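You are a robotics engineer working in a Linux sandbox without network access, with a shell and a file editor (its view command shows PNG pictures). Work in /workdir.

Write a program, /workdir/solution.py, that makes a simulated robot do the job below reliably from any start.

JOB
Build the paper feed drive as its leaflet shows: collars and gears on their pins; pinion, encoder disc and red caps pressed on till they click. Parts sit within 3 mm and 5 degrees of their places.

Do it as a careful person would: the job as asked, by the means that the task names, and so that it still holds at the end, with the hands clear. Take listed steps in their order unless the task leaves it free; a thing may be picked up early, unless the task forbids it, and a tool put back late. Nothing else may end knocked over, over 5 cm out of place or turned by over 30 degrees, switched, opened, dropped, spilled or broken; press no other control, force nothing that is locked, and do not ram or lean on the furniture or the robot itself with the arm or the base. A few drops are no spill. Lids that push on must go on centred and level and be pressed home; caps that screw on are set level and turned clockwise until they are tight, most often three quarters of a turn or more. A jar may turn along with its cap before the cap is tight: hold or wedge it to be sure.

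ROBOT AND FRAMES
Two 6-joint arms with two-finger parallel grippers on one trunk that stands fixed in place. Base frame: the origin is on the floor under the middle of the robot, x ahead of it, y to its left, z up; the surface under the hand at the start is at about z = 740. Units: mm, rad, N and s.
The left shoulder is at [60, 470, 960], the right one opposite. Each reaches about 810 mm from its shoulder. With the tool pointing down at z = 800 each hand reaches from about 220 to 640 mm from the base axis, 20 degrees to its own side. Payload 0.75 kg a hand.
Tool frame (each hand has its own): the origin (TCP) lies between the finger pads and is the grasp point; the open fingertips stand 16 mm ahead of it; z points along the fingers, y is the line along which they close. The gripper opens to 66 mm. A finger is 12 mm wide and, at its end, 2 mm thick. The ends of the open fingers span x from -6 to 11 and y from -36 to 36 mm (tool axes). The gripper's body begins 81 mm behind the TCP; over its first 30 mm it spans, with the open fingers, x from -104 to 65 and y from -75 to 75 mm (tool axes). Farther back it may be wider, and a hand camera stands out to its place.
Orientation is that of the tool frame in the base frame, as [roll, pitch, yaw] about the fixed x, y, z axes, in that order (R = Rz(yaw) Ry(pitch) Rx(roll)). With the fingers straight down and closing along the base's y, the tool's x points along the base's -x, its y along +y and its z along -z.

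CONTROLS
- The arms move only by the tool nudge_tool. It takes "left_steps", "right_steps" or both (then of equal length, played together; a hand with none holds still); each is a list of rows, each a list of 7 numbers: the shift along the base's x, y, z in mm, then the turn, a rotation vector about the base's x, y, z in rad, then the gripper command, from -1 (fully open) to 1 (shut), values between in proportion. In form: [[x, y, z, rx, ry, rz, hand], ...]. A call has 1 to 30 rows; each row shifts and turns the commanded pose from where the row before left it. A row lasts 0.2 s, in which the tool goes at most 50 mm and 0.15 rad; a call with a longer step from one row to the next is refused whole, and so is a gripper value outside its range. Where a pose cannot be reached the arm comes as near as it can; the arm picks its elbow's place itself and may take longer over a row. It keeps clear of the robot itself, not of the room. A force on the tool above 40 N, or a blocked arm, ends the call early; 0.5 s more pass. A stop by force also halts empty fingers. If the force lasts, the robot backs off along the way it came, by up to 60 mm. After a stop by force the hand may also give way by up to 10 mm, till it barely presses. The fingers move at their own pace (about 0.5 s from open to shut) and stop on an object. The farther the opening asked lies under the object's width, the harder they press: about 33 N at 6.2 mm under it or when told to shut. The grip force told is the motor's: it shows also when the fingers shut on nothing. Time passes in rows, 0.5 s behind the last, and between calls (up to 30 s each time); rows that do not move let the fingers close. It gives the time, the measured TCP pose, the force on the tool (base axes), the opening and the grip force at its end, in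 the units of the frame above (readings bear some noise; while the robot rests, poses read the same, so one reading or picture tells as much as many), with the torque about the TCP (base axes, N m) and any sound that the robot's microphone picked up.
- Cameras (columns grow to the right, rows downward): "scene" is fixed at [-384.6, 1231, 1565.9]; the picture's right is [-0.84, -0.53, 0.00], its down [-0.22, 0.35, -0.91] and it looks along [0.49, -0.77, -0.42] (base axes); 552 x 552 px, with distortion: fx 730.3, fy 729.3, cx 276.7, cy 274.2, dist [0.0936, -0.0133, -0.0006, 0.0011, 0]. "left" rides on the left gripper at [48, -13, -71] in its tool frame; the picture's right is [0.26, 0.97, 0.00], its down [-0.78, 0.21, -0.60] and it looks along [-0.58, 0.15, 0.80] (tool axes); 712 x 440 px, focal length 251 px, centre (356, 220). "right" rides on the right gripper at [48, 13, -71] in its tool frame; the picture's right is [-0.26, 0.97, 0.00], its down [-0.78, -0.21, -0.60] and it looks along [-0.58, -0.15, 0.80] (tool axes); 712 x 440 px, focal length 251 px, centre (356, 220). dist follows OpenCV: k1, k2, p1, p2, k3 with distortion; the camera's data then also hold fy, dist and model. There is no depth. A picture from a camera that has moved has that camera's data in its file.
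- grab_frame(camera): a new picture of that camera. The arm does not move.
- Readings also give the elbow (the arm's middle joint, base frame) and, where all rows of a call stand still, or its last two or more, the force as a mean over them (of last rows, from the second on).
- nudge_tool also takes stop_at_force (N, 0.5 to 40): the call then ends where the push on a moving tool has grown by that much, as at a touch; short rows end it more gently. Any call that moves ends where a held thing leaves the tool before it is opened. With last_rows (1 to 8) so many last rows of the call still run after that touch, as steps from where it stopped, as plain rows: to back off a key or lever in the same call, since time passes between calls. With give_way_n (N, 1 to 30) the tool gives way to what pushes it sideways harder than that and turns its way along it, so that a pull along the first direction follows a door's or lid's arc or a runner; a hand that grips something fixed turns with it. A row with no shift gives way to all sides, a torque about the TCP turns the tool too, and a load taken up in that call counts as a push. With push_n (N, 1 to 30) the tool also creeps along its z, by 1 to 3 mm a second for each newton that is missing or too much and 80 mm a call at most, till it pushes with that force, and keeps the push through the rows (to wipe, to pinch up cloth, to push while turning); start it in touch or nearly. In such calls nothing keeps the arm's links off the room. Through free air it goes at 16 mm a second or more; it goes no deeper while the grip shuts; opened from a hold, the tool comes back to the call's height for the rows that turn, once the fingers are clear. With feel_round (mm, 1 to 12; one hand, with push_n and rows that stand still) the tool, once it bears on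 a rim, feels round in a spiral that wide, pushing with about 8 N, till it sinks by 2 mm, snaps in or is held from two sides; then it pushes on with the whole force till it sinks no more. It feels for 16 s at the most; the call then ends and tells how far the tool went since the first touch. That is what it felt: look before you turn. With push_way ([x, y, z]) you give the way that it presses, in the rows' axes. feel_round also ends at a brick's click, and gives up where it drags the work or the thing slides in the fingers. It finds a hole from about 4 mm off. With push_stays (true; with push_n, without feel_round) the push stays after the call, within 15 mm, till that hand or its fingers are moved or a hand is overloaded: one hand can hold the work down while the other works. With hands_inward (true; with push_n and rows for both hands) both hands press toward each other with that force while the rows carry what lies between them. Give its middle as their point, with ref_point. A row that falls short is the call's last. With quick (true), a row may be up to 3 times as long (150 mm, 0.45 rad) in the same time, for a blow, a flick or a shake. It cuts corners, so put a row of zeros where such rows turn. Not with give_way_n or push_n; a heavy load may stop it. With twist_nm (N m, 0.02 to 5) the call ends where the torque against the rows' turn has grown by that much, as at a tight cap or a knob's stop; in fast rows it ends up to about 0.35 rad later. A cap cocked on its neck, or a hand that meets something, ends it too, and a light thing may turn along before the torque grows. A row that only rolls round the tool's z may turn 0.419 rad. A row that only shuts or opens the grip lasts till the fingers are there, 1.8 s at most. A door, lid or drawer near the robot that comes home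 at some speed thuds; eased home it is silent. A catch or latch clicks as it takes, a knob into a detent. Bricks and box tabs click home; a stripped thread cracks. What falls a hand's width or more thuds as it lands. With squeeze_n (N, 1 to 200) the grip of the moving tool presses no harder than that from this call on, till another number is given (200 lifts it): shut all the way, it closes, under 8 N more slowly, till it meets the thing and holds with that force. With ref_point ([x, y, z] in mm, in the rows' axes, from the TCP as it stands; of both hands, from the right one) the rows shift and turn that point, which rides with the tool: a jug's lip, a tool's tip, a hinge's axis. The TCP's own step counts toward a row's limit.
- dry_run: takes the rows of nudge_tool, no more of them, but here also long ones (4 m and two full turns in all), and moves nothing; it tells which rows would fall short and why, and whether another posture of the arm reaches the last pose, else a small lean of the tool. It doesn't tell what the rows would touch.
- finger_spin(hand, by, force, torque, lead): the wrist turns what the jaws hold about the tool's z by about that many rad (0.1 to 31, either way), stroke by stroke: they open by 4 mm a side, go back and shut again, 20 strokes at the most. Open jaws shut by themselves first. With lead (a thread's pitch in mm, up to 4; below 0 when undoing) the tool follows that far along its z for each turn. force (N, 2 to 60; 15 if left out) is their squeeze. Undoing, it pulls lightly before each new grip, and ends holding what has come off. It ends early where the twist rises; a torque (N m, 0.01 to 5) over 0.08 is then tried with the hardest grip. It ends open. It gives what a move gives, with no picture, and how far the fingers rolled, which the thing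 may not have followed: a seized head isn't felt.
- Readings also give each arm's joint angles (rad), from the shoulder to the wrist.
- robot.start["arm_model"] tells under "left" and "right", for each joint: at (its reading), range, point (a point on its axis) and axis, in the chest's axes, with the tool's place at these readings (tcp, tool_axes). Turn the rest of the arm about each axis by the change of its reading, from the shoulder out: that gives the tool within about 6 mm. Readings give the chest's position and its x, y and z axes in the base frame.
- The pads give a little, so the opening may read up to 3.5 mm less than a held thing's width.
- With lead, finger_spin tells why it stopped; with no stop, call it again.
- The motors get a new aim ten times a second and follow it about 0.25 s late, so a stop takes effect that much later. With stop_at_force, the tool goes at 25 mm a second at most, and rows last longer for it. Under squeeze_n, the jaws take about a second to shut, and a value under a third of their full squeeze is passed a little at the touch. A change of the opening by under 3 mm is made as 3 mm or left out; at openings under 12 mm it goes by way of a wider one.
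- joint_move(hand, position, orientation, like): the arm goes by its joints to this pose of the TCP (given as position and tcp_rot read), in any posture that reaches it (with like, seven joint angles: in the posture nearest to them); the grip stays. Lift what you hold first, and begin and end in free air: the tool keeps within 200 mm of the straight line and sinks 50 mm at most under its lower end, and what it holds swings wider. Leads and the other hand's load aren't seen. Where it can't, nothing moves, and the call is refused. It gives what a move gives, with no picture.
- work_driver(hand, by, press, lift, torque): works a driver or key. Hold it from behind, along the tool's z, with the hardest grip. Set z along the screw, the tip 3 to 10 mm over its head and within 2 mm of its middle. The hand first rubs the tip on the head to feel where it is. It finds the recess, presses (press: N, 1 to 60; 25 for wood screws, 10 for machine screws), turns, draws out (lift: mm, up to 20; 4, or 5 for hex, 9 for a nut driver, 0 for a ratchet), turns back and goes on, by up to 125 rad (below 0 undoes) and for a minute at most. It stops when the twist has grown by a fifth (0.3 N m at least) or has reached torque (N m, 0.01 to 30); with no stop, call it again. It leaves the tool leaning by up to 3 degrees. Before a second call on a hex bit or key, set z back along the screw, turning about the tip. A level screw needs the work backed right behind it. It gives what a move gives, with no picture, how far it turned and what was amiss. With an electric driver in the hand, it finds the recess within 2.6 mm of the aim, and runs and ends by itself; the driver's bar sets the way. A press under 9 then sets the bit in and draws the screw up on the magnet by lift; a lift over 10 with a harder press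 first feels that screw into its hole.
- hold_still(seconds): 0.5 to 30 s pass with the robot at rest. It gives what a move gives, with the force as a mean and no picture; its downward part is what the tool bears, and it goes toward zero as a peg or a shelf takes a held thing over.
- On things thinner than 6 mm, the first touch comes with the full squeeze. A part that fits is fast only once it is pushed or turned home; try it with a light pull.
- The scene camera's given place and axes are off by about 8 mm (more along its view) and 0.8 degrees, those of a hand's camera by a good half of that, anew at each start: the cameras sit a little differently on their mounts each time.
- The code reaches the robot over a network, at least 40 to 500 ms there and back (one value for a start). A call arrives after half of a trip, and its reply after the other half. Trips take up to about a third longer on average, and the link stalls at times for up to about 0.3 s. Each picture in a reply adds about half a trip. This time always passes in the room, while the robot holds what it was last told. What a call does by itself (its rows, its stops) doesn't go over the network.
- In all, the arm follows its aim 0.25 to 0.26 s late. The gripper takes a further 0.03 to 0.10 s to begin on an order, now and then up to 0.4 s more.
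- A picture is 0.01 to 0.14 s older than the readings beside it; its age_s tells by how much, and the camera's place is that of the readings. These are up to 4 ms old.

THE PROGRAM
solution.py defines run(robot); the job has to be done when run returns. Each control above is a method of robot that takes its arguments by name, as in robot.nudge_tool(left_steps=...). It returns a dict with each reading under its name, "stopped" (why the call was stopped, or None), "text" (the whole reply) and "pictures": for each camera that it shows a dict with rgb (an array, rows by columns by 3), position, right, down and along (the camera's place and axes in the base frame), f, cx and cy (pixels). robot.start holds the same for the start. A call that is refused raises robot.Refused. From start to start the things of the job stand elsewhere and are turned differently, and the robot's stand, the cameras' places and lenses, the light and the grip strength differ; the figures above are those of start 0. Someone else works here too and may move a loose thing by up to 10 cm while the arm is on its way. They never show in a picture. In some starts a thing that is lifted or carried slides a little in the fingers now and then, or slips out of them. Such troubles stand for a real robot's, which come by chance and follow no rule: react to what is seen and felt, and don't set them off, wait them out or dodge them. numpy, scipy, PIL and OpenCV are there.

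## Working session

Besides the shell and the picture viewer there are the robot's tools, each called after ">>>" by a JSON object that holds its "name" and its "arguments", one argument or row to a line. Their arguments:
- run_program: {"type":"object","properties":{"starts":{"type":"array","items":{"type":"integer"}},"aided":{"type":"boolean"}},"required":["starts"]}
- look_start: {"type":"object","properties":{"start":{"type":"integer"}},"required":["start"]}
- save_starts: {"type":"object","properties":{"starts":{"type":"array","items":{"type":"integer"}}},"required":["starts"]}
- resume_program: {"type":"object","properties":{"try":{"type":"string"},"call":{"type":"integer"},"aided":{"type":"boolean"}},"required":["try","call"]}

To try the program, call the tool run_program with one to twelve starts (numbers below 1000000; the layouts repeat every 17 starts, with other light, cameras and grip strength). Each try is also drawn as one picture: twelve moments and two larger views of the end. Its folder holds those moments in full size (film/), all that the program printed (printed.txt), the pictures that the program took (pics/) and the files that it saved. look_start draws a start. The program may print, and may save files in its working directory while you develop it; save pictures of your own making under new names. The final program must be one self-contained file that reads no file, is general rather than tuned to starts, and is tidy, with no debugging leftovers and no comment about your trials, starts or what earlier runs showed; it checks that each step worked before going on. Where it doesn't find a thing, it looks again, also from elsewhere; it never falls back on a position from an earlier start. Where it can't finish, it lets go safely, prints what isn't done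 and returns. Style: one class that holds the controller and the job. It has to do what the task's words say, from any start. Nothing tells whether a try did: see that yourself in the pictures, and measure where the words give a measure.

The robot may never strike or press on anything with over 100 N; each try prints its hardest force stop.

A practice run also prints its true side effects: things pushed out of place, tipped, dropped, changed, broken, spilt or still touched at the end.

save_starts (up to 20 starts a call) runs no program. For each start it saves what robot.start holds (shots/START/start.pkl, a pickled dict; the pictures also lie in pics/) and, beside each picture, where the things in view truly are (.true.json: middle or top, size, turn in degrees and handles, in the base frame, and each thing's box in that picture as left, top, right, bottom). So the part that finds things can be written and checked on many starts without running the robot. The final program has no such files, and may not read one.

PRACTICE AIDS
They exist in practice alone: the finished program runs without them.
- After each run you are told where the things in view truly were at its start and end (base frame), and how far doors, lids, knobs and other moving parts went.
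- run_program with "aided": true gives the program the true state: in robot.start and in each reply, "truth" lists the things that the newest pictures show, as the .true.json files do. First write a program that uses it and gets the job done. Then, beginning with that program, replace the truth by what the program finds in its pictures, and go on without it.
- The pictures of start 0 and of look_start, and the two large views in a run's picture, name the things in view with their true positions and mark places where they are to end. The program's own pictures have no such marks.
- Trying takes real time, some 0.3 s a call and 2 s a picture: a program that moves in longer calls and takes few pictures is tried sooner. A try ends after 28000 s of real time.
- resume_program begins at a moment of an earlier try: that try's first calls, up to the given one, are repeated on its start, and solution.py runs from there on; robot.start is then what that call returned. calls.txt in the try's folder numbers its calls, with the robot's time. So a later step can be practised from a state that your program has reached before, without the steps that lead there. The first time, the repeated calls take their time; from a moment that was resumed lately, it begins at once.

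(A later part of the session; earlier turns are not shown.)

```bash
cd /workdir && cat core.py
```

```text
from types import SimpleNamespace as Record

import cv2
import numpy as np
from scipy.spatial.transform import Rotation

UP = np.array([0.0, 0.0, 1.0])
SIDE = {"left": 1, "right": -1}


# ---------------------------------------------------------------- geometry

def unit(v):
    return v / np.maximum(np.linalg.norm(v, axis=-1, keepdims=True), 1e-9)


def turn(vector):
    return Rotation.from_rotvec(vector).as_matrix()


def turn_vector(matrix):
    return Rotation.from_matrix(matrix).as_rotvec()


def frame(axes=None, origin=(0, 0, 0)):
    T = np.eye(4)
    if axes is not None:
        T[:3, :3] = axes
    T[:3, 3] = origin
    return T


def inv(T):
    return frame(T[:3, :3].T, -T[:3, :3].T @ T[:3, 3])


def carry(T, points):
    return np.asarray(points) @ T[:3, :3].T + T[:3, 3]


def shifted(step, pivot):
    """The motion that turns by step[3:] about the pivot and then shifts by step[:3]."""
    R = turn(step[3:])
    return frame(R, pivot - R @ pivot + step[:3])


def step_of(T, pivot):
    return np.r_[carry(T, pivot) - pivot, turn_vector(T[:3, :3])]


# ---------------------------------------------------------------- outlines
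# An outline is an array with one row for each sample: the point, the tangent, the way out of the
# body, and the change of colour that is expected on the way out (zeros: any change).

ANY, BRIGHTER, BLUER = (0, 0, 0), (1, 0, 0), (0, 1, 0)


def samples(points, tangents, outward, change, toothed=False):
    columns = [np.broadcast_to(np.asarray(a, float), points.shape) for a in (points, tangents, outward, change)]
    return np.hstack(columns + [np.full((len(points), 1), float(toothed))])


def line(start, end, outward, count, change=ANY):
    start, end = np.asarray(start, float), np.asarray(end, float)
    along = (np.arange(count)[:, None] + 0.5) / count
    return samples(start + along * (end - start), unit(end - start), outward, change)


def circle(centre, radius, count, change=ANY, toothed=False):
    angle = np.arange(count) * 2 * np.pi / count
    out = np.c_[np.cos(angle), np.sin(angle), 0 * angle]
    return samples(np.asarray(centre) + radius * out, np.cross(UP, out), out, change, toothed)


def flanks(cylinder, eye, count, change=ANY):
    """The two straight edges of an upright cylinder (x, y, radius, foot, top) as the eye sees it."""
    x, y, radius, foot, top = cylinder
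    distance = np.hypot(eye[0] - x, eye[1] - y)
    spread = np.arccos(min(radius / max(distance, 1e-6), 1.0))
    edges = []
    for angle in np.arctan2(eye[1] - y, eye[0] - x) + np.array([-spread, spread]):
        out = np.array([np.cos(angle), np.sin(angle), 0.0])
        edges.append(line([x, y, foot] + radius * out, [x, y, top] + radius * out, out, count, change))
    return np.vstack(edges)


def hidden(points, eye, cylinders):
    """Which of the points lie behind upright cylinders (x, y, radius, foot, top)."""
    if not len(cylinders):
        return np.zeros(len(points), bool)
    x, y, radius, foot, top = np.asarray(cylinders, float).T
    ray = (eye - points)[:, None, :]
    dx, dy = points[:, :1] - x, points[:, 1:2] - y
    flat = ray[..., 0] ** 2 + ray[..., 1] ** 2 + 1e-9
    nearest = -(dx * ray[..., 0] + dy * ray[..., 1]) / flat
    inside = nearest ** 2 - (dx ** 2 + dy ** 2 - radius ** 2) / flat
    half = np.sqrt(np.maximum(inside, 0))
    rise = np.maximum(ray[..., 2], 1e-6)
    enter = np.maximum(np.maximum(nearest - half, (foot - points[:, 2:]) / rise), 0)
    leave = np.minimum(nearest + half, (top - points[:, 2:]) / rise)
    return ((inside > 0) & (leave > enter + 1e-4)).any(axis=1)


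# ---------------------------------------------------------------- pictures

def make_view(picture):
    rgb = picture["rgb"].astype(np.float32)
    return Record(rgb=rgb, soft=cv2.GaussianBlur(rgb, (0, 0), 0.6), f=picture["f"],
                  centre=np.array([picture["cx"], picture["cy"]]) - 0.5,
                  free=np.ones(rgb.shape[:2], np.uint8), pose=None)


def pixels(view, points):
    """Where points, given in the camera's frame, fall in the picture."""
    return view.f * points[..., :2] / np.maximum(points[..., 2:], 1.0) + view.centre


def read(image, uv):
    uv = np.asarray(uv, np.float32)
    flat = uv.reshape(-1, uv.shape[-2], 2)
    values = cv2.remap(image, flat[..., 0], flat[..., 1], cv2.INTER_LINEAR, borderMode=cv2.BORDER_REPLICATE)
    return values.reshape(uv.shape[:-1] + image.shape[2:])


def in_sight(view, uv, border=3):
    size = np.array(view.free.shape[::-1])
    cell = np.clip(np.rint(uv).astype(int), 0, size - 1)
    return ((uv > border) & (uv < size - 1 - border)).all(axis=-1) & (view.free[cell[..., 1], cell[..., 0]] > 0)


def tone(rgb):
    """Brightness, blueness and greenness, on scales that do not depend on the exposure."""
    r, g, b = np.moveaxis(np.log(rgb + 12.0), -1, 0)
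    return np.stack([(r + g + b) / 3, b - r, g - (r + b) / 2], axis=-1)


def edge_profiles(view, outline, pose, pivot, reach):
    """Scans the picture across each sample of an outline that has this pose in the camera's frame."""
    points = carry(pose, outline[:, :3])
    uv = pixels(view, points)
    tangent = pixels(view, points + 0.1 * outline[:, 3:6] @ pose[:3, :3].T) - uv
    keep = in_sight(view, uv) & (points[:, 2] > 20) & (np.linalg.norm(tangent, axis=1) * points[:, 2] > 2.5)
    if keep.sum() < 4:
        return None
    outline, points, uv, tangent = outline[keep], points[keep], uv[keep], tangent[keep]
    normal = unit(tangent)[:, ::-1] * [1, -1]
    out = pixels(view, points + 0.1 * outline[:, 6:9] @ pose[:3, :3].T) - uv
    normal *= np.where((out * normal).sum(axis=1) < 0, -1, 1)[:, None]
    slope = np.c_[normal, -(normal * points[:, :2]).sum(axis=1) / points[:, 2]] * view.f / points[:, 2:]
    slope = slope @ pose[:3, :3]
    offsets = np.arange(-reach - 1.5, reach + 1.51, 0.5)
    scan = uv[:, None] + offsets[:, None] * normal[:, None]
    toothed = outline[:, 12] > 0
    tangent = np.where(toothed[:, None], 10.5 * tangent, 1.2 * unit(tangent))
    colour = sum(read(view.soft, scan + k * tangent[:, None]) for k in (-1, 0, 1)) / 3
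    if toothed.any():
        across = 7.5 * out[toothed, None]
        colour[toothed] = sum(read(view.soft, scan[toothed] + k * tangent[toothed, None] + j * across)
                              for k in (-1, 0, 1) for j in (-1, 0, 1)) / 9
    steepness = np.linalg.norm(colour[:, 4:-2] - colour[:, 2:-4], axis=2)
    shade = tone(colour)
    change = (shade[:, 6:] - shade[:, :-6]) * [1, 1.5, 1.5]
    wanted = outline[:, None, 9:12]
    contrast = np.where(wanted.any(axis=2), np.maximum((change * wanted).sum(axis=2), 0),
                        np.linalg.norm(change, axis=2))
    strength = contrast ** 2 / (contrast ** 2 + np.where(toothed, 0.08, 0.15)[:, None] ** 2) * in_sight(view, scan[:, 3:-3], 0)
    return Record(offsets=offsets[3:-3], steepness=steepness, strength=strength, uv=uv, normal=normal,
                  index=np.flatnonzero(keep), slope=np.c_[slope, np.cross(outline[:, :3] - pivot, slope)])


def nearest_edges(scan, reach):
    """The offset in pixels and the weight of the likeliest edge on each scan line."""
    s, rows = scan.steepness, np.arange(len(scan.uv))
    peak = (s[:, 1:-1] >= s[:, :-2]) & (s[:, 1:-1] > s[:, 2:])
    merit = peak * scan.strength[:, 1:-1] * np.sqrt(s[:, 1:-1]) * np.exp(-(scan.offsets[1:-1] / reach) ** 2)
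    best = merit.argmax(axis=1) + 1
    before, at, after = s[rows, best - 1], s[rows, best], s[rows, best + 1]
    fraction = np.clip((after - before) / np.maximum(2 * (2 * at - before - after), 1e-6), -0.5, 0.5)
    return scan.offsets[best] + 0.5 * fraction, scan.strength[rows, best] * (merit.max(axis=1) > 0)


def search_step(scan, doubt, random):
    """The step, within the given covariance, that lays most samples on edges; by sampling ever closer."""
    mean, root, firmness = np.zeros(6), np.linalg.cholesky(doubt), np.linalg.inv(doubt)
    rows = np.arange(len(scan.uv))
    for blur in (6.0, 4.0, 3.0, 2.0, 1.5, 1.0):
        strength = cv2.GaussianBlur(scan.strength.astype(np.float32), (0, 1), blur)
        steps = mean + random.standard_normal((1500, 6)) @ root.T
        cell = np.rint((steps @ scan.slope.T - scan.offsets[0]) * 2).astype(int)
        score = strength[rows, np.clip(cell, 0, len(scan.offsets) - 1)].mean(axis=1)
        score -= 0.002 * ((steps @ firmness) * steps).sum(axis=1)
        best = steps[np.argsort(-score)[:40]]
        mean = best[:10].mean(axis=0)
        root = np.linalg.cholesky(np.cov(best.T) * 1.3 + 0.001 * doubt)
    return best[0]


def align(view, shape, pose, pivot, doubt, search=0, start=None, noise=1.0):
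    """Fits a rigid shape to the picture's edges.

    shape(eye) gives its outline; pose is where it is expected in the camera's frame, and doubt the
    covariance of its shift and turn from there, in its own axes and about the pivot.
    """
    if np.ndim(doubt) == 1: doubt = np.diag(np.maximum(np.asarray(doubt, float), 1e-5) ** 2)
    pivot, firmness = np.asarray(pivot, float), np.linalg.inv(doubt)
    fit = Record(pose=pose if start is None else start, support=0.0, count=0, information=np.zeros((6, 6)))
    if search:
        scan = edge_profiles(view, shape(inv(fit.pose)[:3, 3]), fit.pose, pivot, search)
        if scan is not None:
            fit.pose = fit.pose @ shifted(search_step(scan, doubt, np.random.default_rng(0)), pivot)
    for reach in (4.0, 3.0, 2.0, 2.0):
        scan = edge_profiles(view, shape(inv(fit.pose)[:3, 3]), fit.pose, pivot, reach + 1)
        if scan is None:
            return Record(pose=pose, support=0.0, count=0, information=np.zeros((6, 6)))
        offset, strength = nearest_edges(scan, reach)
        moved, step = step_of(inv(pose) @ fit.pose, pivot), np.zeros(6)
        for scale in np.linspace(reach, reach / 4, 5):
            weight = strength / (1 + ((offset - scan.slope @ step) / scale) ** 2) ** 2 / noise ** 2
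            fit.information = scan.slope.T @ (weight[:, None] * scan.slope)
            step = np.linalg.solve(fit.information + firmness, scan.slope.T @ (weight * offset) - firmness @ moved)
        fit.pose = fit.pose @ shifted(step, pivot)
        fit.agree = strength * (np.abs(offset - scan.slope @ step) < 1.0)
        fit.support, fit.count, fit.scan, fit.offset = float(fit.agree.mean()), len(offset), scan, offset
    return fit


# ---------------------------------------------------------------- the hand

def camera_mount(hand):
    """The nominal place of a hand's camera in its tool frame."""
    side = SIDE[hand]
    along = unit(np.array([-0.5765, 0.1525 * side, 0.8027]))
    right = np.array([0.2563 * side, 0.9666, 0.0])
    right = unit(right - along * (right @ along))
    return frame(np.c_[right, np.cross(along, right), along], [48, -13 * side, -71.5])


def finger_outline(opening):
    edges = []
    for side in (-1, 1):
        mirror, half = np.array([1, side, 1]), np.array([0, opening / 2, 0])
        for start, end, out, count in (((9.0, 0, 12.9), (1.0, 0, 12.9), (0, -1, 0), 10),
                                       ((-0.5, 0.2, 10.8), (-20.2, 5.65, -43.7), (0, -1, 0), 26),
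                                       ((10.1, 3.4, 11.2), (17.3, 17.6, -23.0), (1, 0, 0.3), 21)):
            edges.append(line((start + half) * mirror, (end + half) * mirror, out * mirror, count, BRIGHTER))
    return np.vstack(edges)


FINGER_HULLS = (
    [(9.8, 0, 13), (0.2, 0, 13), (9.8, 2.7, 13), (0.2, 2.7, 13), (20.5, 24, -38), (24.6, 3.5, -45.5),
     (-26, 7.3, -60), (-20, 26, -40)],
    [(20.5, 24, -38), (25, 3.5, -45.5), (24, 25, -44), (27, 3.5, -51), (27, 25, -51), (26, 3.5, -58),
     (26, 25, -58), (-26, 7.3, -60), (-26, 26, -60), (5, 7.3, -76), (5, 26, -76)])


def mask_fingers(view, mount, opening, margin=3):
    for side in (-1, 1):
        for hull in FINGER_HULLS:
            corners = (np.array(hull) + [0, opening / 2, 0]) * [1, side, 1]
            uv = cv2.convexHull(np.rint(pixels(view, carry(inv(mount), corners))).astype(np.int32))
            cv2.fillConvexPoly(view.free, uv, 0)
            cv2.polylines(view.free, [uv], True, 0, 2 * margin)


# ---------------------------------------------------------------- the arm

UPPER_ARM, FOREARM, HAND_LENGTH = np.array([60.0, 0.0, 300.0]), 300.0, 199.7
WRIST_TO_TOOL = np.array([[0.0, 0.0, 1.0], [0.0, 1.0, 0.0], [-1.0, 0.0, 0.0]])
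LOWEST_JOINTS = np.array([-3.05, -1.81, 0.36, -3.05, 0.0, -3.02])
HIGHEST_JOINTS = np.array([3.05, 1.2, 3.1, 3.05, 2.15, 3.02])


def about(axis, angle):
    c, s, i, j = np.cos(angle), np.sin(angle), (axis + 1) % 3, (axis + 2) % 3
    R = np.eye(3)
    R[i, i], R[i, j], R[j, i], R[j, j] = c, -s, s, c
    return R


def shoulder(hand):
    return np.array([60.0, 470.0 * SIDE[hand], 960.0])


def forward(hand, q):
    """The tool's pose at these joint angles, and how it shifts and turns with each of them."""
    side, root = SIDE[hand], shoulder(hand)
    waist = about(2, -side * q[0])
    elbow = root + waist @ about(1, q[1]) @ UPPER_ARM
    forearm = waist @ about(1, q[1] + q[2] - np.pi / 2)
    wrist = elbow + FOREARM * forearm[:, 0]
    bent = forearm @ about(0, -side * q[3]) @ about(1, q[4])
    tip = wrist + HAND_LENGTH * bent[:, 0]
    axes = np.array([-side * UP, waist[:, 1], waist[:, 1], -side * forearm[:, 0], bent[:, 1], -side * bent[:, 0]])
    levers = tip - np.array([root, root, elbow, wrist, wrist, wrist])
    return frame(bent @ about(0, -side * q[5]) @ WRIST_TO_TOOL, tip), np.vstack([np.cross(axes, levers).T, axes.T])


def inverse(hand, pose):
    """The joint angles, elbow up, that give this tool pose; the arm is straight if it is too far."""
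    side, upper = SIDE[hand], np.linalg.norm(UPPER_ARM)
    wrist = pose[:3, 3] - HAND_LENGTH * pose[:3, 2] - shoulder(hand)
    bend = np.arccos(np.clip((wrist @ wrist - upper ** 2 - FOREARM ** 2) / (2 * upper * FOREARM), -1, 1))
    rise = (np.arctan2(wrist[2], np.hypot(wrist[0], wrist[1]))
            + np.arctan2(FOREARM * np.sin(bend), upper + FOREARM * np.cos(bend)))
    crank, heading = np.arctan2(UPPER_ARM[0], UPPER_ARM[2]), np.arctan2(wrist[1], wrist[0])
    M = (about(2, heading) @ about(1, bend - rise)).T @ pose[:3, :3] @ WRIST_TO_TOOL.T
    return np.array([-side * heading, np.pi / 2 - rise - crank, bend + crank, -side * np.arctan2(M[1, 0], -M[2, 0]),
                     np.arccos(np.clip(M[0, 0], -1, 1)), -side * np.arctan2(M[0, 1], M[0, 2])])


def tool_axes(heading, lean):
    """Fingers down and leaning toward the heading, with the camera on top and the jaws level."""
    return about(2, heading) @ about(1, -lean) @ np.diag([1.0, -1.0, -1.0])
```

```bash
cd /workdir && cat main.py exp.py solution.py
```

```text
from core import *

PLATE_TOP, PLATE_HALF = 9.7, (54.2, 124.4)
MAT = (-165.1, 79.8, -316.0, 297.0)
PIN_RADIUS, BORE_RADIUS, MOTOR_RADIUS = 2.9, 3.05, 12.4
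PINS = {"cream": (-7.24, 84.64, 44.5), "black": (5.52, 49.33, 35.5), "white": (-12.75, 17.72, 26.5),
        "motor": (0.07, -10.05, 26.5), "orange": (-11.14, -34.03, 26.5), "grey": (3.11, -58.74, 35.5),
        "green": (-9.36, -93.07, 44.5)}
# tiers: (radius, top, toothed)
KINDS = {
    "cream gear": Record(tiers=[(28, 8, True), (9, 18, False)], bored=True),
    "green gear": Record(tiers=[(24, 8, True), (9, 18, False)], bored=True),
    "black gear": Record(tiers=[(26, 8, True), (9, 18, True)], bored=True),
    "white gear": Record(tiers=[(22, 8, True), (10, 18, True)], bored=True),
    "grey gear": Record(tiers=[(20, 8, True), (12, 18, True)], bored=True),
    "orange gear": Record(tiers=[(18, 8, True), (8, 18, True)], bored=True),
    "motor pinion": Record(tiers=[(8, 18, True)], bored=True),
    "tall collar": Record(tiers=[(7, 18, False)], bored=True),
    "short collar": Record(tiers=[(7, 9, False)], bored=True),
    "retaining cap": Record(tiers=[(6.25, 12, False)], bored=False),
    "encoder disc": Record(tiers=[(16.1, 2, False), (6.8, 14, False)], bored=False),
}
SLACK = np.array([1.7, 15.0, 7.0, 2.5, 3.5, 3.0]) / 1000
CREEP = np.array([1.0, 1.5, 2.0, 2.5, 3.0, 3.0]) / 1000
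JITTER = np.array([1.2, 1.4, 2.7, 3.0, 3.3, 3.8]) / 1000
TIP = np.array([5.0, 0.0, 13.0])


def facing(outline, eye):
    return (unit(eye - outline[:, :3]) * outline[:, 6:9]).sum(axis=1)


def cylinders_of(kind, place, shrink=0.0):
    feet = [0] + [tier[1] for tier in KINDS[kind].tiers]
    return [(place[0], place[1], radius - shrink, place[2] + foot, place[2] + top - shrink)
            for (radius, top, _), foot in zip(KINDS[kind].tiers, feet)]


def part_outline(kind, eye, place=np.zeros(3)):
    spec, edges = KINDS[kind], []
    for (x, y, radius, foot, top), (_, _, toothed) in zip(cylinders_of(kind, place), spec.tiers):
        count = int(16 + 2 * radius)
        upper, lower = (circle([x, y, z], radius - 0.1 * toothed, count, ANY, toothed) for z in (top, foot))
        turned = facing(upper, eye)
        if toothed:
            edges += [upper[turned < 0.03], lower[turned > 0.1]]
        else:
            edges += [upper, lower[turned > 0.12]]
            if top - foot > 4 and turned.max() > 0.2:
                edges.append(flanks((x, y, radius, foot, top), eye, 5))
    edges = np.vstack(edges)
    edges = edges[~hidden(edges[:, :3], eye, cylinders_of(kind, place, 0.4))]
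    if not spec.bored:
        return edges
    top = place + UP * spec.tiers[-1][1]
    mouth = circle(place, BORE_RADIUS, 24)
    through = mouth[:, :3] + (eye - mouth[:, :3]) * (top[2] - place[2]) / max(eye[2] - place[2], 1)
    return np.vstack([edges, circle(top, BORE_RADIUS, 32, BRIGHTER),
                      mouth[np.linalg.norm(through - top, axis=1) < BORE_RADIUS - 1]])


def board_outline(eye, fitted):
    (hx, hy), z, (x0, x1, y0, y1), edges = PLATE_HALF, PLATE_TOP, MAT, []
    for s in (-1, 1):
        edges += [line([s * hx, a, z], [s * hx, b, z], [s, 0, 0], 30, BLUER) for a, b in ((22 - hy, -16), (16, hy - 22))]
        edges += [line([a, s * hy, z], [b, s * hy, z], [0, s, 0], 8, BLUER) for a, b in ((22 - hx, -14), (14, hx - 22))]
    plate = np.vstack(edges)
    rim = np.vstack([line([x0, y0, 0], [x0, y1, 0], [1, 0, 0], 100, BLUER), line([x1, y0, 0], [x1, y1, 0], [-1, 0, 0], 100, BLUER),
                     line([x0, y0, 0], [x1, y0, 0], [0, 1, 0], 50, BLUER), line([x0, y1, 0], [x1, y1, 0], [0, -1, 0], 50, BLUER)])
    edges = [plate[facing(plate, eye) < 0], rim[facing(rim, eye) > 0.02],
             circle([*PINS["motor"][:2], z], MOTOR_RADIUS, 30, BRIGHTER)]
    solids = []
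    for x, y, height in PINS.values():
        top, foot = circle([x, y, z + height - 0.7], PIN_RADIUS, 14), circle([x, y, z], PIN_RADIUS, 14)
        edges += [flanks((x, y, PIN_RADIUS, z + 1, z + height - 1.5), eye, 10), top[facing(top, eye) < 0.25],
                  foot[facing(foot, eye) > 0.15]]
        solids.append((x, y, PIN_RADIUS - 0.2, z, z + height - 0.9))
    for kind, place in fitted:
        edges.append(part_outline(kind, eye, place))
        solids += cylinders_of(kind, place, 0.3)
    edges = np.vstack(edges)
    return edges[~hidden(edges[:, :3], eye, solids)]


def picture_pose(picture):
    return frame(np.c_[picture["right"], picture["down"], picture["along"]], picture["position"])


class Job:
    def __init__(self, robot, origin):
        self.robot, self.fitted, self.arms = robot, [], {}
        for hand in SIDE:
            arm = self.arms[hand] = Record(hand=hand, grip=-1.0, droop=np.zeros(6), slack=SLACK.copy(), unsure=np.full(6, 1e-4), load=None)
            self.note(arm, robot.start)
            arm.aim = frame(np.diag([-1.0, 1.0, -1.0]), arm.read[:3, 3])
            picture, mount = robot.start["pictures"][hand], camera_mount(hand)
            arm.mount = inv(align(make_view(picture), lambda eye: finger_outline(arm.opening), inv(mount), mount[:3, 3],
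                                  [4, 4, 4, .005, .005, .005], search=45).pose)
            arm.state = np.r_[np.zeros(6), origin, 0]
            arm.doubt = np.diag(np.array([.01, .02, .02, .03, .03, .03, 8, 8, 5, .01]) ** 2)

    def note(self, arm, reply):
        arm.read = frame(Rotation.from_euler("xyz", reply[arm.hand + "_tcp_rot"]).as_matrix(), reply[arm.hand + "_position"])
        arm.opening, arm.force = reply[arm.hand + "_grip_width"], np.array(reply[arm.hand + "_force"])

    def board(self, arm):
        return frame(about(2, arm.state[9]), arm.state[6:9])

    def tool(self, arm):
        return inv(self.board(arm)) @ forward(arm.hand, inverse(arm.hand, arm.read) + arm.state[:6])[0]

    def joints(self, arm, pose):
        return inverse(arm.hand, self.board(arm) @ pose) - arm.state[:6]

    def send(self, arm, aims, **options):
        rows = []
        for aim in aims:
            rows.append([float(v) for v in (*(aim[:3, 3] - arm.aim[:3, 3]), *turn_vector(aim[:3, :3] @ arm.aim[:3, :3].T), arm.grip)])
            arm.aim = aim
        for first in range(0, len(rows), 30):
            reply = self.robot.nudge_tool(**{arm.hand + "_steps": rows[first:first + 30]}, **options)
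            self.note(arm, reply)
            if reply["stopped"]:
                arm.aim = arm.read
                break
        return reply

    def timed(self, arm, corners, pace):
        """Poses along a path through joint space, one for each row, slow at both ends."""
        fine = np.vstack([np.linspace(a, b, 2 + int(np.abs(b - a).max() / 0.1)) for a, b in zip(corners, corners[1:])])
        poses = [forward(arm.hand, q)[0] for q in fine]
        steps = np.array([step_of(b @ inv(a), a[:3, 3]) for a, b in zip(poses, poses[1:])])
        length = np.r_[0, np.cumsum(np.maximum(np.linalg.norm(steps[:, :3], axis=1),
                                               290 * np.linalg.norm(steps[:, 3:], axis=1)) + 1e-6)]
        strides = []
        while sum(strides) < length[-1]:
            count = len(strides) + 1
            strides = [min(pace, 15.0 * (i + 1), 3.5 * (count - i) ** 1.5) for i in range(count)]
        marks = np.cumsum(strides) * length[-1] / sum(strides)
        return [forward(arm.hand, [np.interp(mark, length, column) for column in fine.T])[0] for mark in marks]

    def move(self, arm, poses, pace=38.0, free=True, **options):
        start = q = inverse(arm.hand, arm.read)
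        corners, aims = [], []
        for pose in poses:
            goal = self.joints(arm, pose)
            way = np.clip((goal - q) / CREEP, -1, 1)
            lead = arm.droop + way * arm.slack
            corners += [q + lead, goal + lead]
            q = goal
        first = inverse(arm.hand, arm.aim)
        if np.abs(corners[0] - first).max() < 0.06:
            aims.append(forward(arm.hand, corners[0])[0])
        else:
            corners[0] = first
        aims += self.timed(arm, corners, pace)
        reply = self.send(arm, aims + [aims[-1], forward(arm.hand, goal + arm.droop)[0]], **options)
        if free and not reply["stopped"]:
            error = goal - inverse(arm.hand, arm.read)
            arm.unsure += (0.03 * np.linalg.norm((goal - start)[:3])) ** 2 + 0.0003 ** 2
            slope = np.stack([0.3 + 0.7 * np.abs(way), way])
            doubt = np.stack([arm.unsure, (0.15 * SLACK) ** 2])
            gain = doubt * slope / ((doubt * slope ** 2).sum(axis=0) + JITTER ** 2)
            arm.droop += gain[0] * error
            arm.slack = np.clip(arm.slack + gain[1] * error, 0.5 * SLACK, 1.6 * SLACK)
            arm.unsure *= 1 - gain[0] * slope[0]
        return reply

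    def settle(self, arm, pose, tolerance=1.0, tries=4):
        for _ in range(tries):
            miss = (self.tool(arm)[:3, 3] - pose[:3, 3]) * [1, 1, 0.5]
            if np.linalg.norm(miss) < tolerance: break
            self.move(arm, [pose])

    def set_grip(self, arm, opening, **options):
        arm.grip = float(np.clip(1 - opening / 33, -1, 1))
        return self.send(arm, [arm.aim], **options)

    def look(self, arm):
        picture = self.robot.grab_frame(camera=arm.hand)["pictures"][arm.hand]
        view = make_view(picture)
        mask_fingers(view, arm.mount, arm.opening)
        tool, axes = self.tool(arm), self.board(arm)[:3, :3]
        slope = forward(arm.hand, inverse(arm.hand, arm.read))[1]
        slope = np.c_[np.vstack([axes.T @ slope[:3], axes.T @ slope[3:]]), np.vstack([-axes.T, np.zeros((3, 3))]),
                      -np.r_[np.cross(UP, tool[:3, 3]), UP]]
        arm.doubt[:6, :6] += np.diag(np.array([.0005, .001, .001, .002, .002, .002]) ** 2)
        doubt = slope @ arm.doubt @ slope.T + np.diag(np.array([.3, .3, .3, .002, .002, .002]) ** 2)
        expected = inv(tool @ arm.mount)
        fit = align(view, lambda eye: board_outline(eye, self.fitted), expected, tool[:3, 3], doubt,
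                    search=40 if doubt[0, 0] > 9 else 10, noise=2.0)
        step = -step_of(inv(expected) @ fit.pose, tool[:3, 3])
        gain = arm.doubt @ slope.T @ np.linalg.inv(doubt)
        arm.state = arm.state + gain @ step
        arm.doubt = arm.doubt - gain @ (doubt - np.linalg.inv(fit.information + np.linalg.inv(doubt))) @ gain.T
        view.pose, view.fit, view.step = fit.pose, fit, step
        view.tool = inv(fit.pose) @ inv(arm.mount)
        return view
import sys; sys.path.insert(0,'/workdir')
from main import *
from dbg import canvas,show_fit,dots
np.set_printoptions(precision=2,suppress=True,linewidth=170)
class Exp(Job):
    n=0
    def say(s,*a): print(*a,file=s.f,flush=True)
    def __init__(s,robot,origin):
        s.f=open('out.txt','w'); s.origin=np.array(origin,float); super().__init__(robot,s.origin); s.truth=robot.start.get('truth')
    def look(s,arm):
        v=super().look(arm); s.say(' look',v.fit.count,round(v.fit.support,2),v.step[:3],np.degrees(v.step[3:])); return v
    def draw(s,v,*fits):
        im=canvas(v,2); show_fit(im,v.fit)
        for f in fits: show_fit(im,f)
        s.n+=1; cv2.imwrite(f'd{s.n:02d}.png',im); s.say(' drew',s.n)
    def tell(s,tag,arm,r=None):
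        T=s.tool(arm); s.say(tag,'tip',carry(T,TIP),'open',arm.opening,'F',arm.force, 'load',None if arm.load is None else (carry(T,arm.load[:3,3]),np.degrees((T@arm.load)[:2,2])))
        if r:
            t=r['text']; s.say('   |',r['stopped'],'|',[l for l in t.split('\n') if not l.startswith(('left_','right_','chest','truth'))])
    def grasp(s,arm,place,z,lean,off=0.35):
        d=place[:2]+arm.state[6:8]-shoulder(arm.hand)[:2]; R=tool_axes(np.arctan2(d[1],d[0])+off*SIDE[arm.hand],lean)
        return frame(R,np.r_[place[:2],z]-R@(TIP-[2*min(1,lean/0.4),0,0]))
    def find(s,v,kind,place,sp=3):
        f=align(v,lambda e:part_outline(kind,e),v.pose@frame(None,place),[0,0,0],[sp,sp,0.3,1e-3,1e-3,1e-3],search=12)
        return (inv(v.pose)@f.pose)[:3,3],f
    def pick(s,arm,kind,xy,z,lean,off=0.35,floor=0):
        place=np.r_[np.array(xy)-s.origin[:2],floor]; up=lambda T,d: frame(None,[0,0,d])@T
        r=KINDS[kind].tiers[-1][0]; G=s.grasp(arm,place,z,lean,off)
        T=s.tool(arm); arm.grip=1-(2*r+14)/33
        s.move(arm,[up(T,max(0,100-T[2,3])),up(G,100-G[2,3]),up(G,45)]); s.tell('above',arm)
        v=s.look(arm); place,f=s.find(v,kind,place); s.say(kind,place+s.origin,f.support); s.draw(v,f)
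        G=s.grasp(arm,place,z,lean,off); s.move(arm,[up(G,18)]); s.settle(arm,up(G,18),1.5,2); s.tell('near',arm)
        v=s.look(arm); place,f=s.find(v,kind,place); s.say(kind,place+s.origin,f.support); s.draw(v,f)
        G=s.grasp(arm,place,z,lean,off); s.move(arm,[G],pace=10,free=False); s.tell('down',arm); s.say('want',carry(G,TIP)); (s.settle(arm,G,1.2,2) if 'gear' not in kind else 0); s.tell('down',arm)
        r=s.set_grip(arm,0); T=s.tool(arm); arm.load=inv(T)@frame(about(2,np.arctan2(T[0,1],-T[1,1])),place); arm.kind=kind; s.tell('shut',arm,r)
        v=s.look(arm); s.held(arm,v)
        s.move(arm,[up(T,100-T[2,3])],pace=20); s.tell('lifted',arm)
    def held(s,arm,v):
        f=align(v,lambda e:part_outline(arm.kind,e),inv(arm.mount)@arm.load,[0,0,KINDS[arm.kind].tiers[-1][1]-4],[2,2,.5,.003,.003,1e-4],search=10,noise=2)
        new=arm.mount@f.pose; d=step_of(inv(arm.load)@new,np.zeros(3)); s.say(' held',round(f.support,2),d[:3],np.degrees(d[3:]),'top in tool',carry(new,[0,0,KINDS[arm.kind].tiers[-1][1]])); arm.load=new; s.draw(v,f)
    def over(s,arm,pin,gap,off=0.35):
        x,y,h=PINS[pin]; d=np.array([x,y])+arm.state[6:8]-shoulder(arm.hand)[:2]
        P=inv(arm.load); head=np.arctan2(d[1],d[0])+off*SIDE[arm.hand]-np.arctan2(P[1,0],P[0,0])
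        return frame(about(2,head),[x,y,PLATE_TOP+h+1.5+gap])@P
    def hover(s,arm,pin,off=0.35):
        T=s.over(arm,pin,12,off); s.move(arm,[frame(None,[0,0,100-T[2,3]])@T,T]); s.tell('hover',arm)
        v=s.look(arm); s.held(arm,v)
        T=s.over(arm,pin,3,off); s.move(arm,[T]); s.settle(arm,T,1.0,3); s.tell('low',arm); s.say('pin',PINS[pin])
        v=s.look(arm); s.held(arm,v); s.tell('low',arm)
    def away(s,arm):
        r=s.set_grip(arm,arm.opening+7); s.tell('open',arm,r); arm.load=None
        T=s.tool(arm); s.move(arm,[frame(None,[0,0,20])@T,frame(None,[0,0,100-T[2,3]])@T],pace=15); v=s.look(arm); s.draw(v)

    def off(s,A,pin,tag):
        T=s.tool(A)@A.load; d=T[:3,3]-[*PINS[pin][:2],PLATE_TOP+PINS[pin][2]+1.5]; s.say('  ',tag,d,np.degrees(T[:2,2]),A.force); return d
    def see(s,A):
        v=Job.look(s,A); h=KINDS[A.kind].tiers[-1][1]-5
        f=align(v,lambda e:part_outline(A.kind,e),inv(A.mount)@A.load,[0,0,h],[1.5,.6,1,.02,.12,1e-4],search=10,noise=1.5)
        d=step_of(inv(A.load)@A.mount@f.pose,np.array([0,0,h])); s.say('        look',v.step[:3],'held',round(f.support,2),d[:3],np.degrees(d[3:5]))
    def thread(s,A,pin,depth=6):
        s.say(pin); T=s.over(A,pin,10); U=s.tool(A)
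        s.move(A,[frame(None,[0,0,85-U[2,3]])@U,frame(None,[0,0,85-T[2,3]])@T,T]); s.off(A,pin,'hover'); s.see(A)
        for n in range(5):
            for k in range(4):
                s.move(A,[s.over(A,pin,2.5)],pace=8); d=s.off(A,pin,'low  ')
                if np.linalg.norm(d[:2])<1: break
            s.move(A,[s.over(A,pin,-depth)],pace=4,free=False); s.see(A); d=s.off(A,pin,'down ')
            if d[2]<-1.5: return True
    def press(s,A,pin,forces,K=np.array([70,70,70,24,24,24.])):
        for F in forces:
            d=s.off(A,pin,'pre  ') if A.load is not None else 0
            T=s.over(A,pin,d[2]) if A.load is not None else s.spot
            q=s.joints(A,T); J=forward(A.hand,q)[1]; tau=-F*J[2]/1000
            aim=q+A.droop+tau/K+np.clip(tau/0.2,-1,1)*A.slack
            r=s.send(A,s.timed(A,[inverse(A.hand,A.aim),aim],10)+[forward(A.hand,aim)[0]]*2); s.tell(f'F={F}',A,r); s.say('   dq',(inverse(A.hand,A.read)-q)*1000,(aim-inverse(A.hand,A.read)-A.droop)*1000,'tau',tau)
            if 'click' in r['text']: break
        s.see(A); s.off(A,pin,'end  ')
        q=inverse(A.hand,A.read); s.send(A,s.timed(A,[inverse(A.hand,A.aim),q+A.droop],20)); s.see(A); s.off(A,pin,'relax')
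import sys; sys.path.insert(0,'/workdir')
from exp import *
def run(robot):
    s=Exp(robot,[525,-20,746]); L,R=s.arms['left'],s.arms['right']
    s.move(L,[s.grasp(L,np.array([-130,380,0]),200,0.4)])
    s.move(R,[s.grasp(R,np.array([-60,-100,0]),130,0.5)]); s.look(R)
    s.pick(R,'orange gear',(401,-157),7.5,0.5)
    for pin in ['motor','grey','white','green','orange']: s.thread(R,pin)
    s.move(R,[s.over(R,'orange',-12)],pace=4,free=False); s.see(R); s.off(R,'orange','deep')
    s.away(R); s.fitted.append(('orange gear',np.r_[PINS['orange'][:2],PLATE_TOP])); s.move(R,[s.grasp(R,np.array([-130,-380,0]),200,0.4)])
    s.move(L,[s.grasp(L,np.array([-60,100,0]),130,0.5)]); s.look(L)
    s.pick(L,'motor pinion',(511,240),7,0.55); s.thread(L,'motor'); s.press(L,'motor',[2,2,5,5,10,15,20,25,30]); s.away(L)
    s.pick(L,'retaining cap',(423,216),3,0.55); s.thread(L,'orange',4); s.press(L,'orange',[2,5,10,15,20,25,30]); s.away(L)
    s.pick(L,'encoder disc',(432,100),4,0.55); s.thread(L,'motor',4); s.press(L,'motor',[2,5,10,15,20,25,30]); s.away(L)
```

```bash
cd /workdir && cat dbg.py lib.py tmp/m.py && ls runs tmp shots/0 shots/0/pics start0/pics && cat shots/0/pics/000_scene.true.json | head -c 3000
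```

```text
import cv2,numpy as np,pickle
from core import *
np.set_printoptions(precision=2,suppress=True,linewidth=170)
def canvas(view,sc=2,gamma=0.7):
    im=(255*(view.rgb[:,:,::-1]/255)**gamma).astype(np.uint8)
    im=im.copy(); im[view.free==0]=(im[view.free==0]*0.6+[40,0,40]).astype(np.uint8)
    return cv2.resize(im,None,fx=sc,fy=sc,interpolation=cv2.INTER_CUBIC)
def dots(im,uv,col,sc=2,r=1):
    for p in uv:
        if np.all(np.abs(p)<3000): cv2.circle(im,tuple(np.rint(((p+0.5)*sc-0.5)*8).astype(int)),int(r*8),col,-1,cv2.LINE_AA,3)
def show_fit(im,fit,sc=2):
    if fit.count:
        dots(im,fit.scan.uv[fit.agree>0.3],(0,255,0),sc); dots(im,fit.scan.uv[fit.agree<=0.3],(0,0,255),sc)
def grid(ims,cols,out):
    H=max(i.shape[0] for i in ims);W=max(i.shape[1] for i in ims)
    ims=[cv2.copyMakeBorder(i,0,H-i.shape[0],0,W-i.shape[1],0) for i in ims]
    while len(ims)%cols: ims.append(ims[0]*0)
    cv2.imwrite(out,np.vstack([np.hstack(ims[i:i+cols]) for i in range(0,len(ims),cols)]))
def nominal(s):
    al=unit(np.array([-0.5765,0.1525*s,0.8027])); r=np.array([0.2563*s,0.9666,0]); r=unit(r-al*(r@al))
    return frame(np.array([r,np.cross(al,r),al]).T,[48,-13.*s,-71.5])
def given(P): return frame(np.array([P['right'],P['down'],P['along']]).T,P['position'])
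def plot(series,w=400,h=230,lines=False,title=''):
    im=np.full((h,w,3),255,np.uint8); X=np.concatenate([s[0] for s in series]); Y=np.concatenate([s[1] for s in series])
    x0,x1,y0,y1=X.min(),X.max()+1e-9,Y.min(),Y.max()+1e-9
    f=lambda x,y:np.c_[35+(np.asarray(x)-x0)/(x1-x0)*(w-42),h-18-(np.asarray(y)-y0)/(y1-y0)*(h-26)]
    def ticks(a,b):
        s=10**np.floor(np.log10((b-a)/4)); s*=min([1,2,5,10],key=lambda k:abs((b-a)/(k*s)-6)); return np.arange(np.ceil(a/s),b/s)*s
    for t in ticks(x0,x1): p=f([t,t],[y0,y1]).astype(int); cv2.line(im,p[0],p[1],(220,)*3); cv2.putText(im,f'{t:g}',(p[0,0]-8,h-4),0,.35,0)
    for t in ticks(y0,y1): p=f([x0,x1],[t,t]).astype(int); cv2.line(im,p[0],p[1],(220,)*3); cv2.putText(im,f'{t:g}',(1,p[0,1]+3),0,.35,0)
    for (x,y),c in zip(series,[(200,60,0),(0,60,230),(0,160,0),(160,0,160)]*3):
        p=f(x,y); dots(im,p,c,1,1.8)
        if lines: cv2.polylines(im,[p.astype(np.int32)],False,c,1,cv2.LINE_AA)
    cv2.putText(im,title,(40,12),0,.4,0); return im
import numpy as np, pickle, time
from scipy.spatial.transform import Rotation as Rot
np.set_printoptions(precision=2,suppress=True,linewidth=170)
def rpy(r): return Rot.from_euler('xyz', r).as_matrix()
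def rv(w): return Rot.from_rotvec(w).as_matrix()
def logR(R): return Rot.from_matrix(R).as_rotvec()
def Rx(a): c,s=np.cos(a),np.sin(a); return np.array([[1,0,0],[0,c,-s],[0,s,c]])
def Ry(a): c,s=np.cos(a),np.sin(a); return np.array([[c,0,s],[0,1,0],[-s,0,c]])
def Rz(a): c,s=np.cos(a),np.sin(a); return np.array([[c,-s,0],[s,c,0],[0,0,1]])
SIDE={'left':1,'right':-1}
HAND=199.7
T0=np.array([[0,0,1.],[0,1,0],[-1,0,0]])
def toolR(az,tilt,flip=False):
    R=Rz(az)@Ry(-tilt)@np.diag([-1.,1,-1])
    return R@Rz(np.pi) if flip else R
def fk(h,q,jac=False):
    s=SIDE[h]; sh=np.array([60,470.*s,960])
    R1=Rz(-s*q[0]); R2=R1@Ry(q[1]); el=sh+R2@[60,0,300]
    R3=R2@Ry(q[2]-np.pi/2); wr=el+R3@[300,0,0]
    R4=R3@Rx(-s*q[3]); R5=R4@Ry(q[4]); R6=R5@Rx(-s*q[5])
    p=wr+R6@[HAND,0,0]; R=R6@T0
    if not jac: return p,R
    ax=np.array([[0,0,-s],R1[:,1],R1[:,1],-s*R3[:,0],R4[:,1],-s*R5[:,0]]); at=np.array([sh,sh,el,wr,wr,wr])
    return p,R,np.vstack([np.cross(ax,p-at).T,ax.T])
def ik(h,p,R,near=None):
    s=SIDE[h]; w=np.asarray(p)-HAND*R[:,2]-[60,470.*s,960]
    q1=-s*np.arctan2(w[1],w[0]); r=np.hypot(w[0],w[1]); d=np.hypot(r,w[2]); L=np.hypot(60,300)
    c=(d*d-L*L-9e4)/(2*L*300)
    if abs(c)>1: return None
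    b=np.arccos(c); e=np.arctan2(w[2],r)+np.arctan2(300*np.sin(b),L+300*np.cos(b))
    o=np.arctan2(60,300); q2=np.pi/2-e-o; q3=b+o
    M=(Rz(-s*q1)@Ry(q2+q3-np.pi/2)).T@R@T0.T
    q5=np.arccos(np.clip(M[0,0],-1,1)); a=np.arctan2(M[1,0],-M[2,0]); c=np.arctan2(M[0,1],M[0,2])
    return np.array([q1,q2,q3,-s*a,q5,-s*c])
def q6(rep,h): return np.array(rep[h+'_joint angles'])[[0,1,3,4,5,6]]
def pose(rep,h): return np.array(rep[h+'_position']),rpy(rep[h+'_tcp_rot'])
class C:
    def __init__(s, robot):
        s.r=robot; s.last=robot.start; s.log=[]; s.moves=[]
        s.cmd={h:(pose(s.last,h)[0],toolR(0,0)) for h in SIDE}
        s.g={'left':-1,'right':-1}
    def path(s,h,poses,g=None,**k):
        if g is not None: s.g[h]=g
        rows=[]; p0,R0=s.cmd[h]
        for p,R in poses:
            rows.append([float(x) for x in (*(p-p0),*logR(R@R0.T),s.g[h])]); p0,R0=p,R
        for i in range(0,len(rows),30): s.last=s.r.nudge_tool(**{h+'_steps':rows[i:i+30]},**k)
        s.cmd[h]=(p0,R0); s.moves.append((h,s.cmd[h],{a:b for a,b in s.last.items() if a!='truth'}))
        if s.last['stopped']: print('STOP',s.last['stopped'])
    def move(s,h,p,R,g=None,still=0,**k):
        p0,R0=s.cmd[h]; d=np.array(p)-p0; w=logR(R@R0.T)
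        n=int(max(1,np.ceil(np.linalg.norm(d)/30),np.ceil(np.linalg.norm(w)/0.12)))
        s.path(h,[(p0+d*min(i,n)/n,rv(w*min(i,n)/n)@R0) for i in range(1,n+1+still)],g,**k)
    def moveq(s,h,q,g=None,still=0,**k):
        q0=ik(h,*s.cmd[h]); 
        n=1
        while True:
            P=[fk(h,q0+(q-q0)*i/n) for i in range(n+1)]
            if all(np.linalg.norm(a[0]-b[0])<32 and np.linalg.norm(logR(a[1]@b[1].T))<0.13 for a,b in zip(P,P[1:])): break
            n+=1
        s.path(h,P[1:]+P[-1:]*still,g,**k)
    def pic(s,c):
        r=s.r.grab_frame(camera=c); s.log.append((c,{a:b for a,b in s.last.items() if a not in('truth','pictures')},r)); return r
    def save(s): pickle.dump((s.log,s.moves),open('log.pkl','wb'))
import sys,cv2,numpy as np
# usage: m.py out cols scale files...   (file may have :x0,y0,x1,y1 crop, :r to rotate)
out,cols,sc=sys.argv[1],int(sys.argv[2]),float(sys.argv[3])
ims=[]
for f in sys.argv[4:]:
    p=f.split(':'); im=cv2.imread(p[0])
    for o in p[1:]:
        if o=='r': im=im[::-1,::-1]
        elif o[0]=='g': im=(255*(im/255.)**float(o[1:])).astype(np.uint8)
        else:
            x0,y0,x1,y1=map(int,o.split(',')); im=im[y0:y1,x0:x1]
    im=cv2.resize(np.ascontiguousarray(im),None,fx=sc,fy=sc,interpolation=cv2.INTER_CUBIC if sc>=1 else cv2.INTER_AREA)
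    cv2.putText(im,p[0].split('/')[-1][:-4],(3,14),0,0.5,(0,255,255),1)
    ims.append(im)
H=max(i.shape[0] for i in ims);W=max(i.shape[1] for i in ims)
ims=[cv2.copyMakeBorder(i,0,H-i.shape[0],0,W-i.shape[1],0) for i in ims]
while len(ims)%cols: ims.append(ims[0]*0)
cv2.imwrite(out,np.vstack([np.hstack(ims[i:i+cols]) for i in range(0,len(ims),cols)]))
runs:
002_start1
003_start0
004_start0
005_start1
006_start1
007_start1
008_start0
009_start0
010_start0
011_start0
012_start0
013_start0

shots/0:
pics
start.pkl

shots/0/pics:
000_left.json
000_left.png
000_left.true.json
000_right.json
000_right.png
000_right.true.json
000_scene.json
000_scene.png
000_scene.true.json

start0/pics:
000_left.json
000_left.png
000_right.json
000_right.png
000_scene.json
000_scene.png

tmp:
a.png
an1.py
an2.py
b.png
ba.pkl
ba.py
fing.py
fing2.py
fing3.py
geo.pkl
geo.py
held.py
id.py
id2.py
k.py
lay.py
left_0.png
left_1.png
left_2.png
m.py
mont.py
mount1.pkl
off.py
plate.pkl
plate.py
rect.py
right_0.png
right_1.png
right_2.png
rows.npy
scene_0.png
scene_1.png
scene_2.png
{"time_s": 0.0, "things": [{"name": "white gear", "centre": [391.0, -246.0, 755.0], "size": [43.0, 43.0, 18.0], "yaw": 90.0, "tilt": 0, "foot_top_z": [746.0, 764.0], "box": [327, 281, 346, 293]}, {"name": "black gear", "centre": [466.0, -196.0, 755.0], "size": [51.0, 51.0, 18.0], "yaw": 8.0, "tilt": 0, "foot_top_z": [746.0, 764.0]}, {"name": "short collar", "centre": [476.0, 147.0, 750.0], "size": [14.0, 13.0, 9.0], "yaw": 32.0, "tilt": 0, "foot_top_z": [746.0, 755.0], "box": [213, 342, 220, 349]}, {"name": "cream gear", "centre": [550.0, 160.0, 755.0], "size": [55.0, 55.0, 18.0], "yaw": -90.0, "tilt": 0, "foot_top_z": [746.0, 764.0], "box": [173, 331, 199, 347]}, {"name": "tall collar", "centre": [565.0, 290.0, 749.0], "size":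 [14.0, 13.0, 18.0], "yaw": -122.0, "tilt": 0, "foot_top_z": [740.0, 758.0], "box": [137, 359, 144, 370]}, {"name": "orange gear", "centre": [401.0, -157.0, 755.0], "size": [35.0, 35.0, 18.0], "yaw": -95.0, "tilt": 0, "foot_top_z": [746.0, 764.0], "box": [318, 293, 323, 304]}, {"name": "grey gear", "centre": [562.0, 235.0, 755.0], "size": [39.0, 39.0, 18.0], "yaw": -90.0, "tilt": 0, "foot_top_z": [746.0, 764.0], "box": [149, 344, 170, 360]}, {"name": "short collar", "centre": [407.0, 251.0, 750.0], "size": [14.0, 13.0, 9.0], "yaw": -25.0, "tilt": 0, "foot_top_z": [746.0, 755.0], "box": [209, 373, 216, 380]}, {"name": "green gear", "centre": [534.0, -292.0, 755.0], "size": [47.0, 47.0, 18.0], "yaw": -18.0, "tilt": 0, "foot_top_z": [746.0, 764.0]}, {"name": "tall collar", "centre": [441.0, 178.0, 755.0], "size": [14.0, 13.0, 18.0], "yaw": -19.0, "tilt": 0, "foot_top_z": [746.0, 764.0], "box": [217, 349, 224, 359]}, {"name": "motor pinion", "centre": [511.0, 240.0, 755.0], "size": [15.0, 15.0, 18.0], "yaw": 9.0, "tilt": 0, "foot_top_z": [746.0, 764.0], "box": [172, 352, 181, 364]}, {"name": "encoder disc", "centre": [432.0, 100.0, 753.0], "size": [32.0, 30.0, 14.0], "yaw": -83.0, "tilt": 0, "foot_top_z": [746.0, 760.0], "box": [238, 336, 253, 346]}, {"name": "retaining cap", "centre": [542.0, -221.0, 752.0], "size": [13.0, 13.0, 12.0], "yaw": 164.0, "tilt": 0, "foot_top_z": [746.0, 758.0], "box": [278, 274, 283, 280]}, {"name": "retaining cap", "centre": [423.0, 216.0, 752.0], "size": [13.0, 13.0, 12.0], "yaw": -16.0, "tilt": 0, "foot_top_z": [746.0, 758.0], "box": [214, 362, 220, 370]}, {"name": "retaining cap", "centre": [467.0, 227.0, 752.0], "size": [13.0, 13.0, 12.0], "yaw": -155.0, "tilt": 0, "foot_top_z": [746.0, 758.0], "box": [194, 359, 200, 367]}, {"name": "retaining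 cap", "centre": [406.0, 164.0, 752.0], "size": [13.0, 13.0, 12.0], "yaw": 38.0, "tilt": 0, "foot_top_z": [746.0, 758.0], "box": [235, 353, 241, 361]}]}
```

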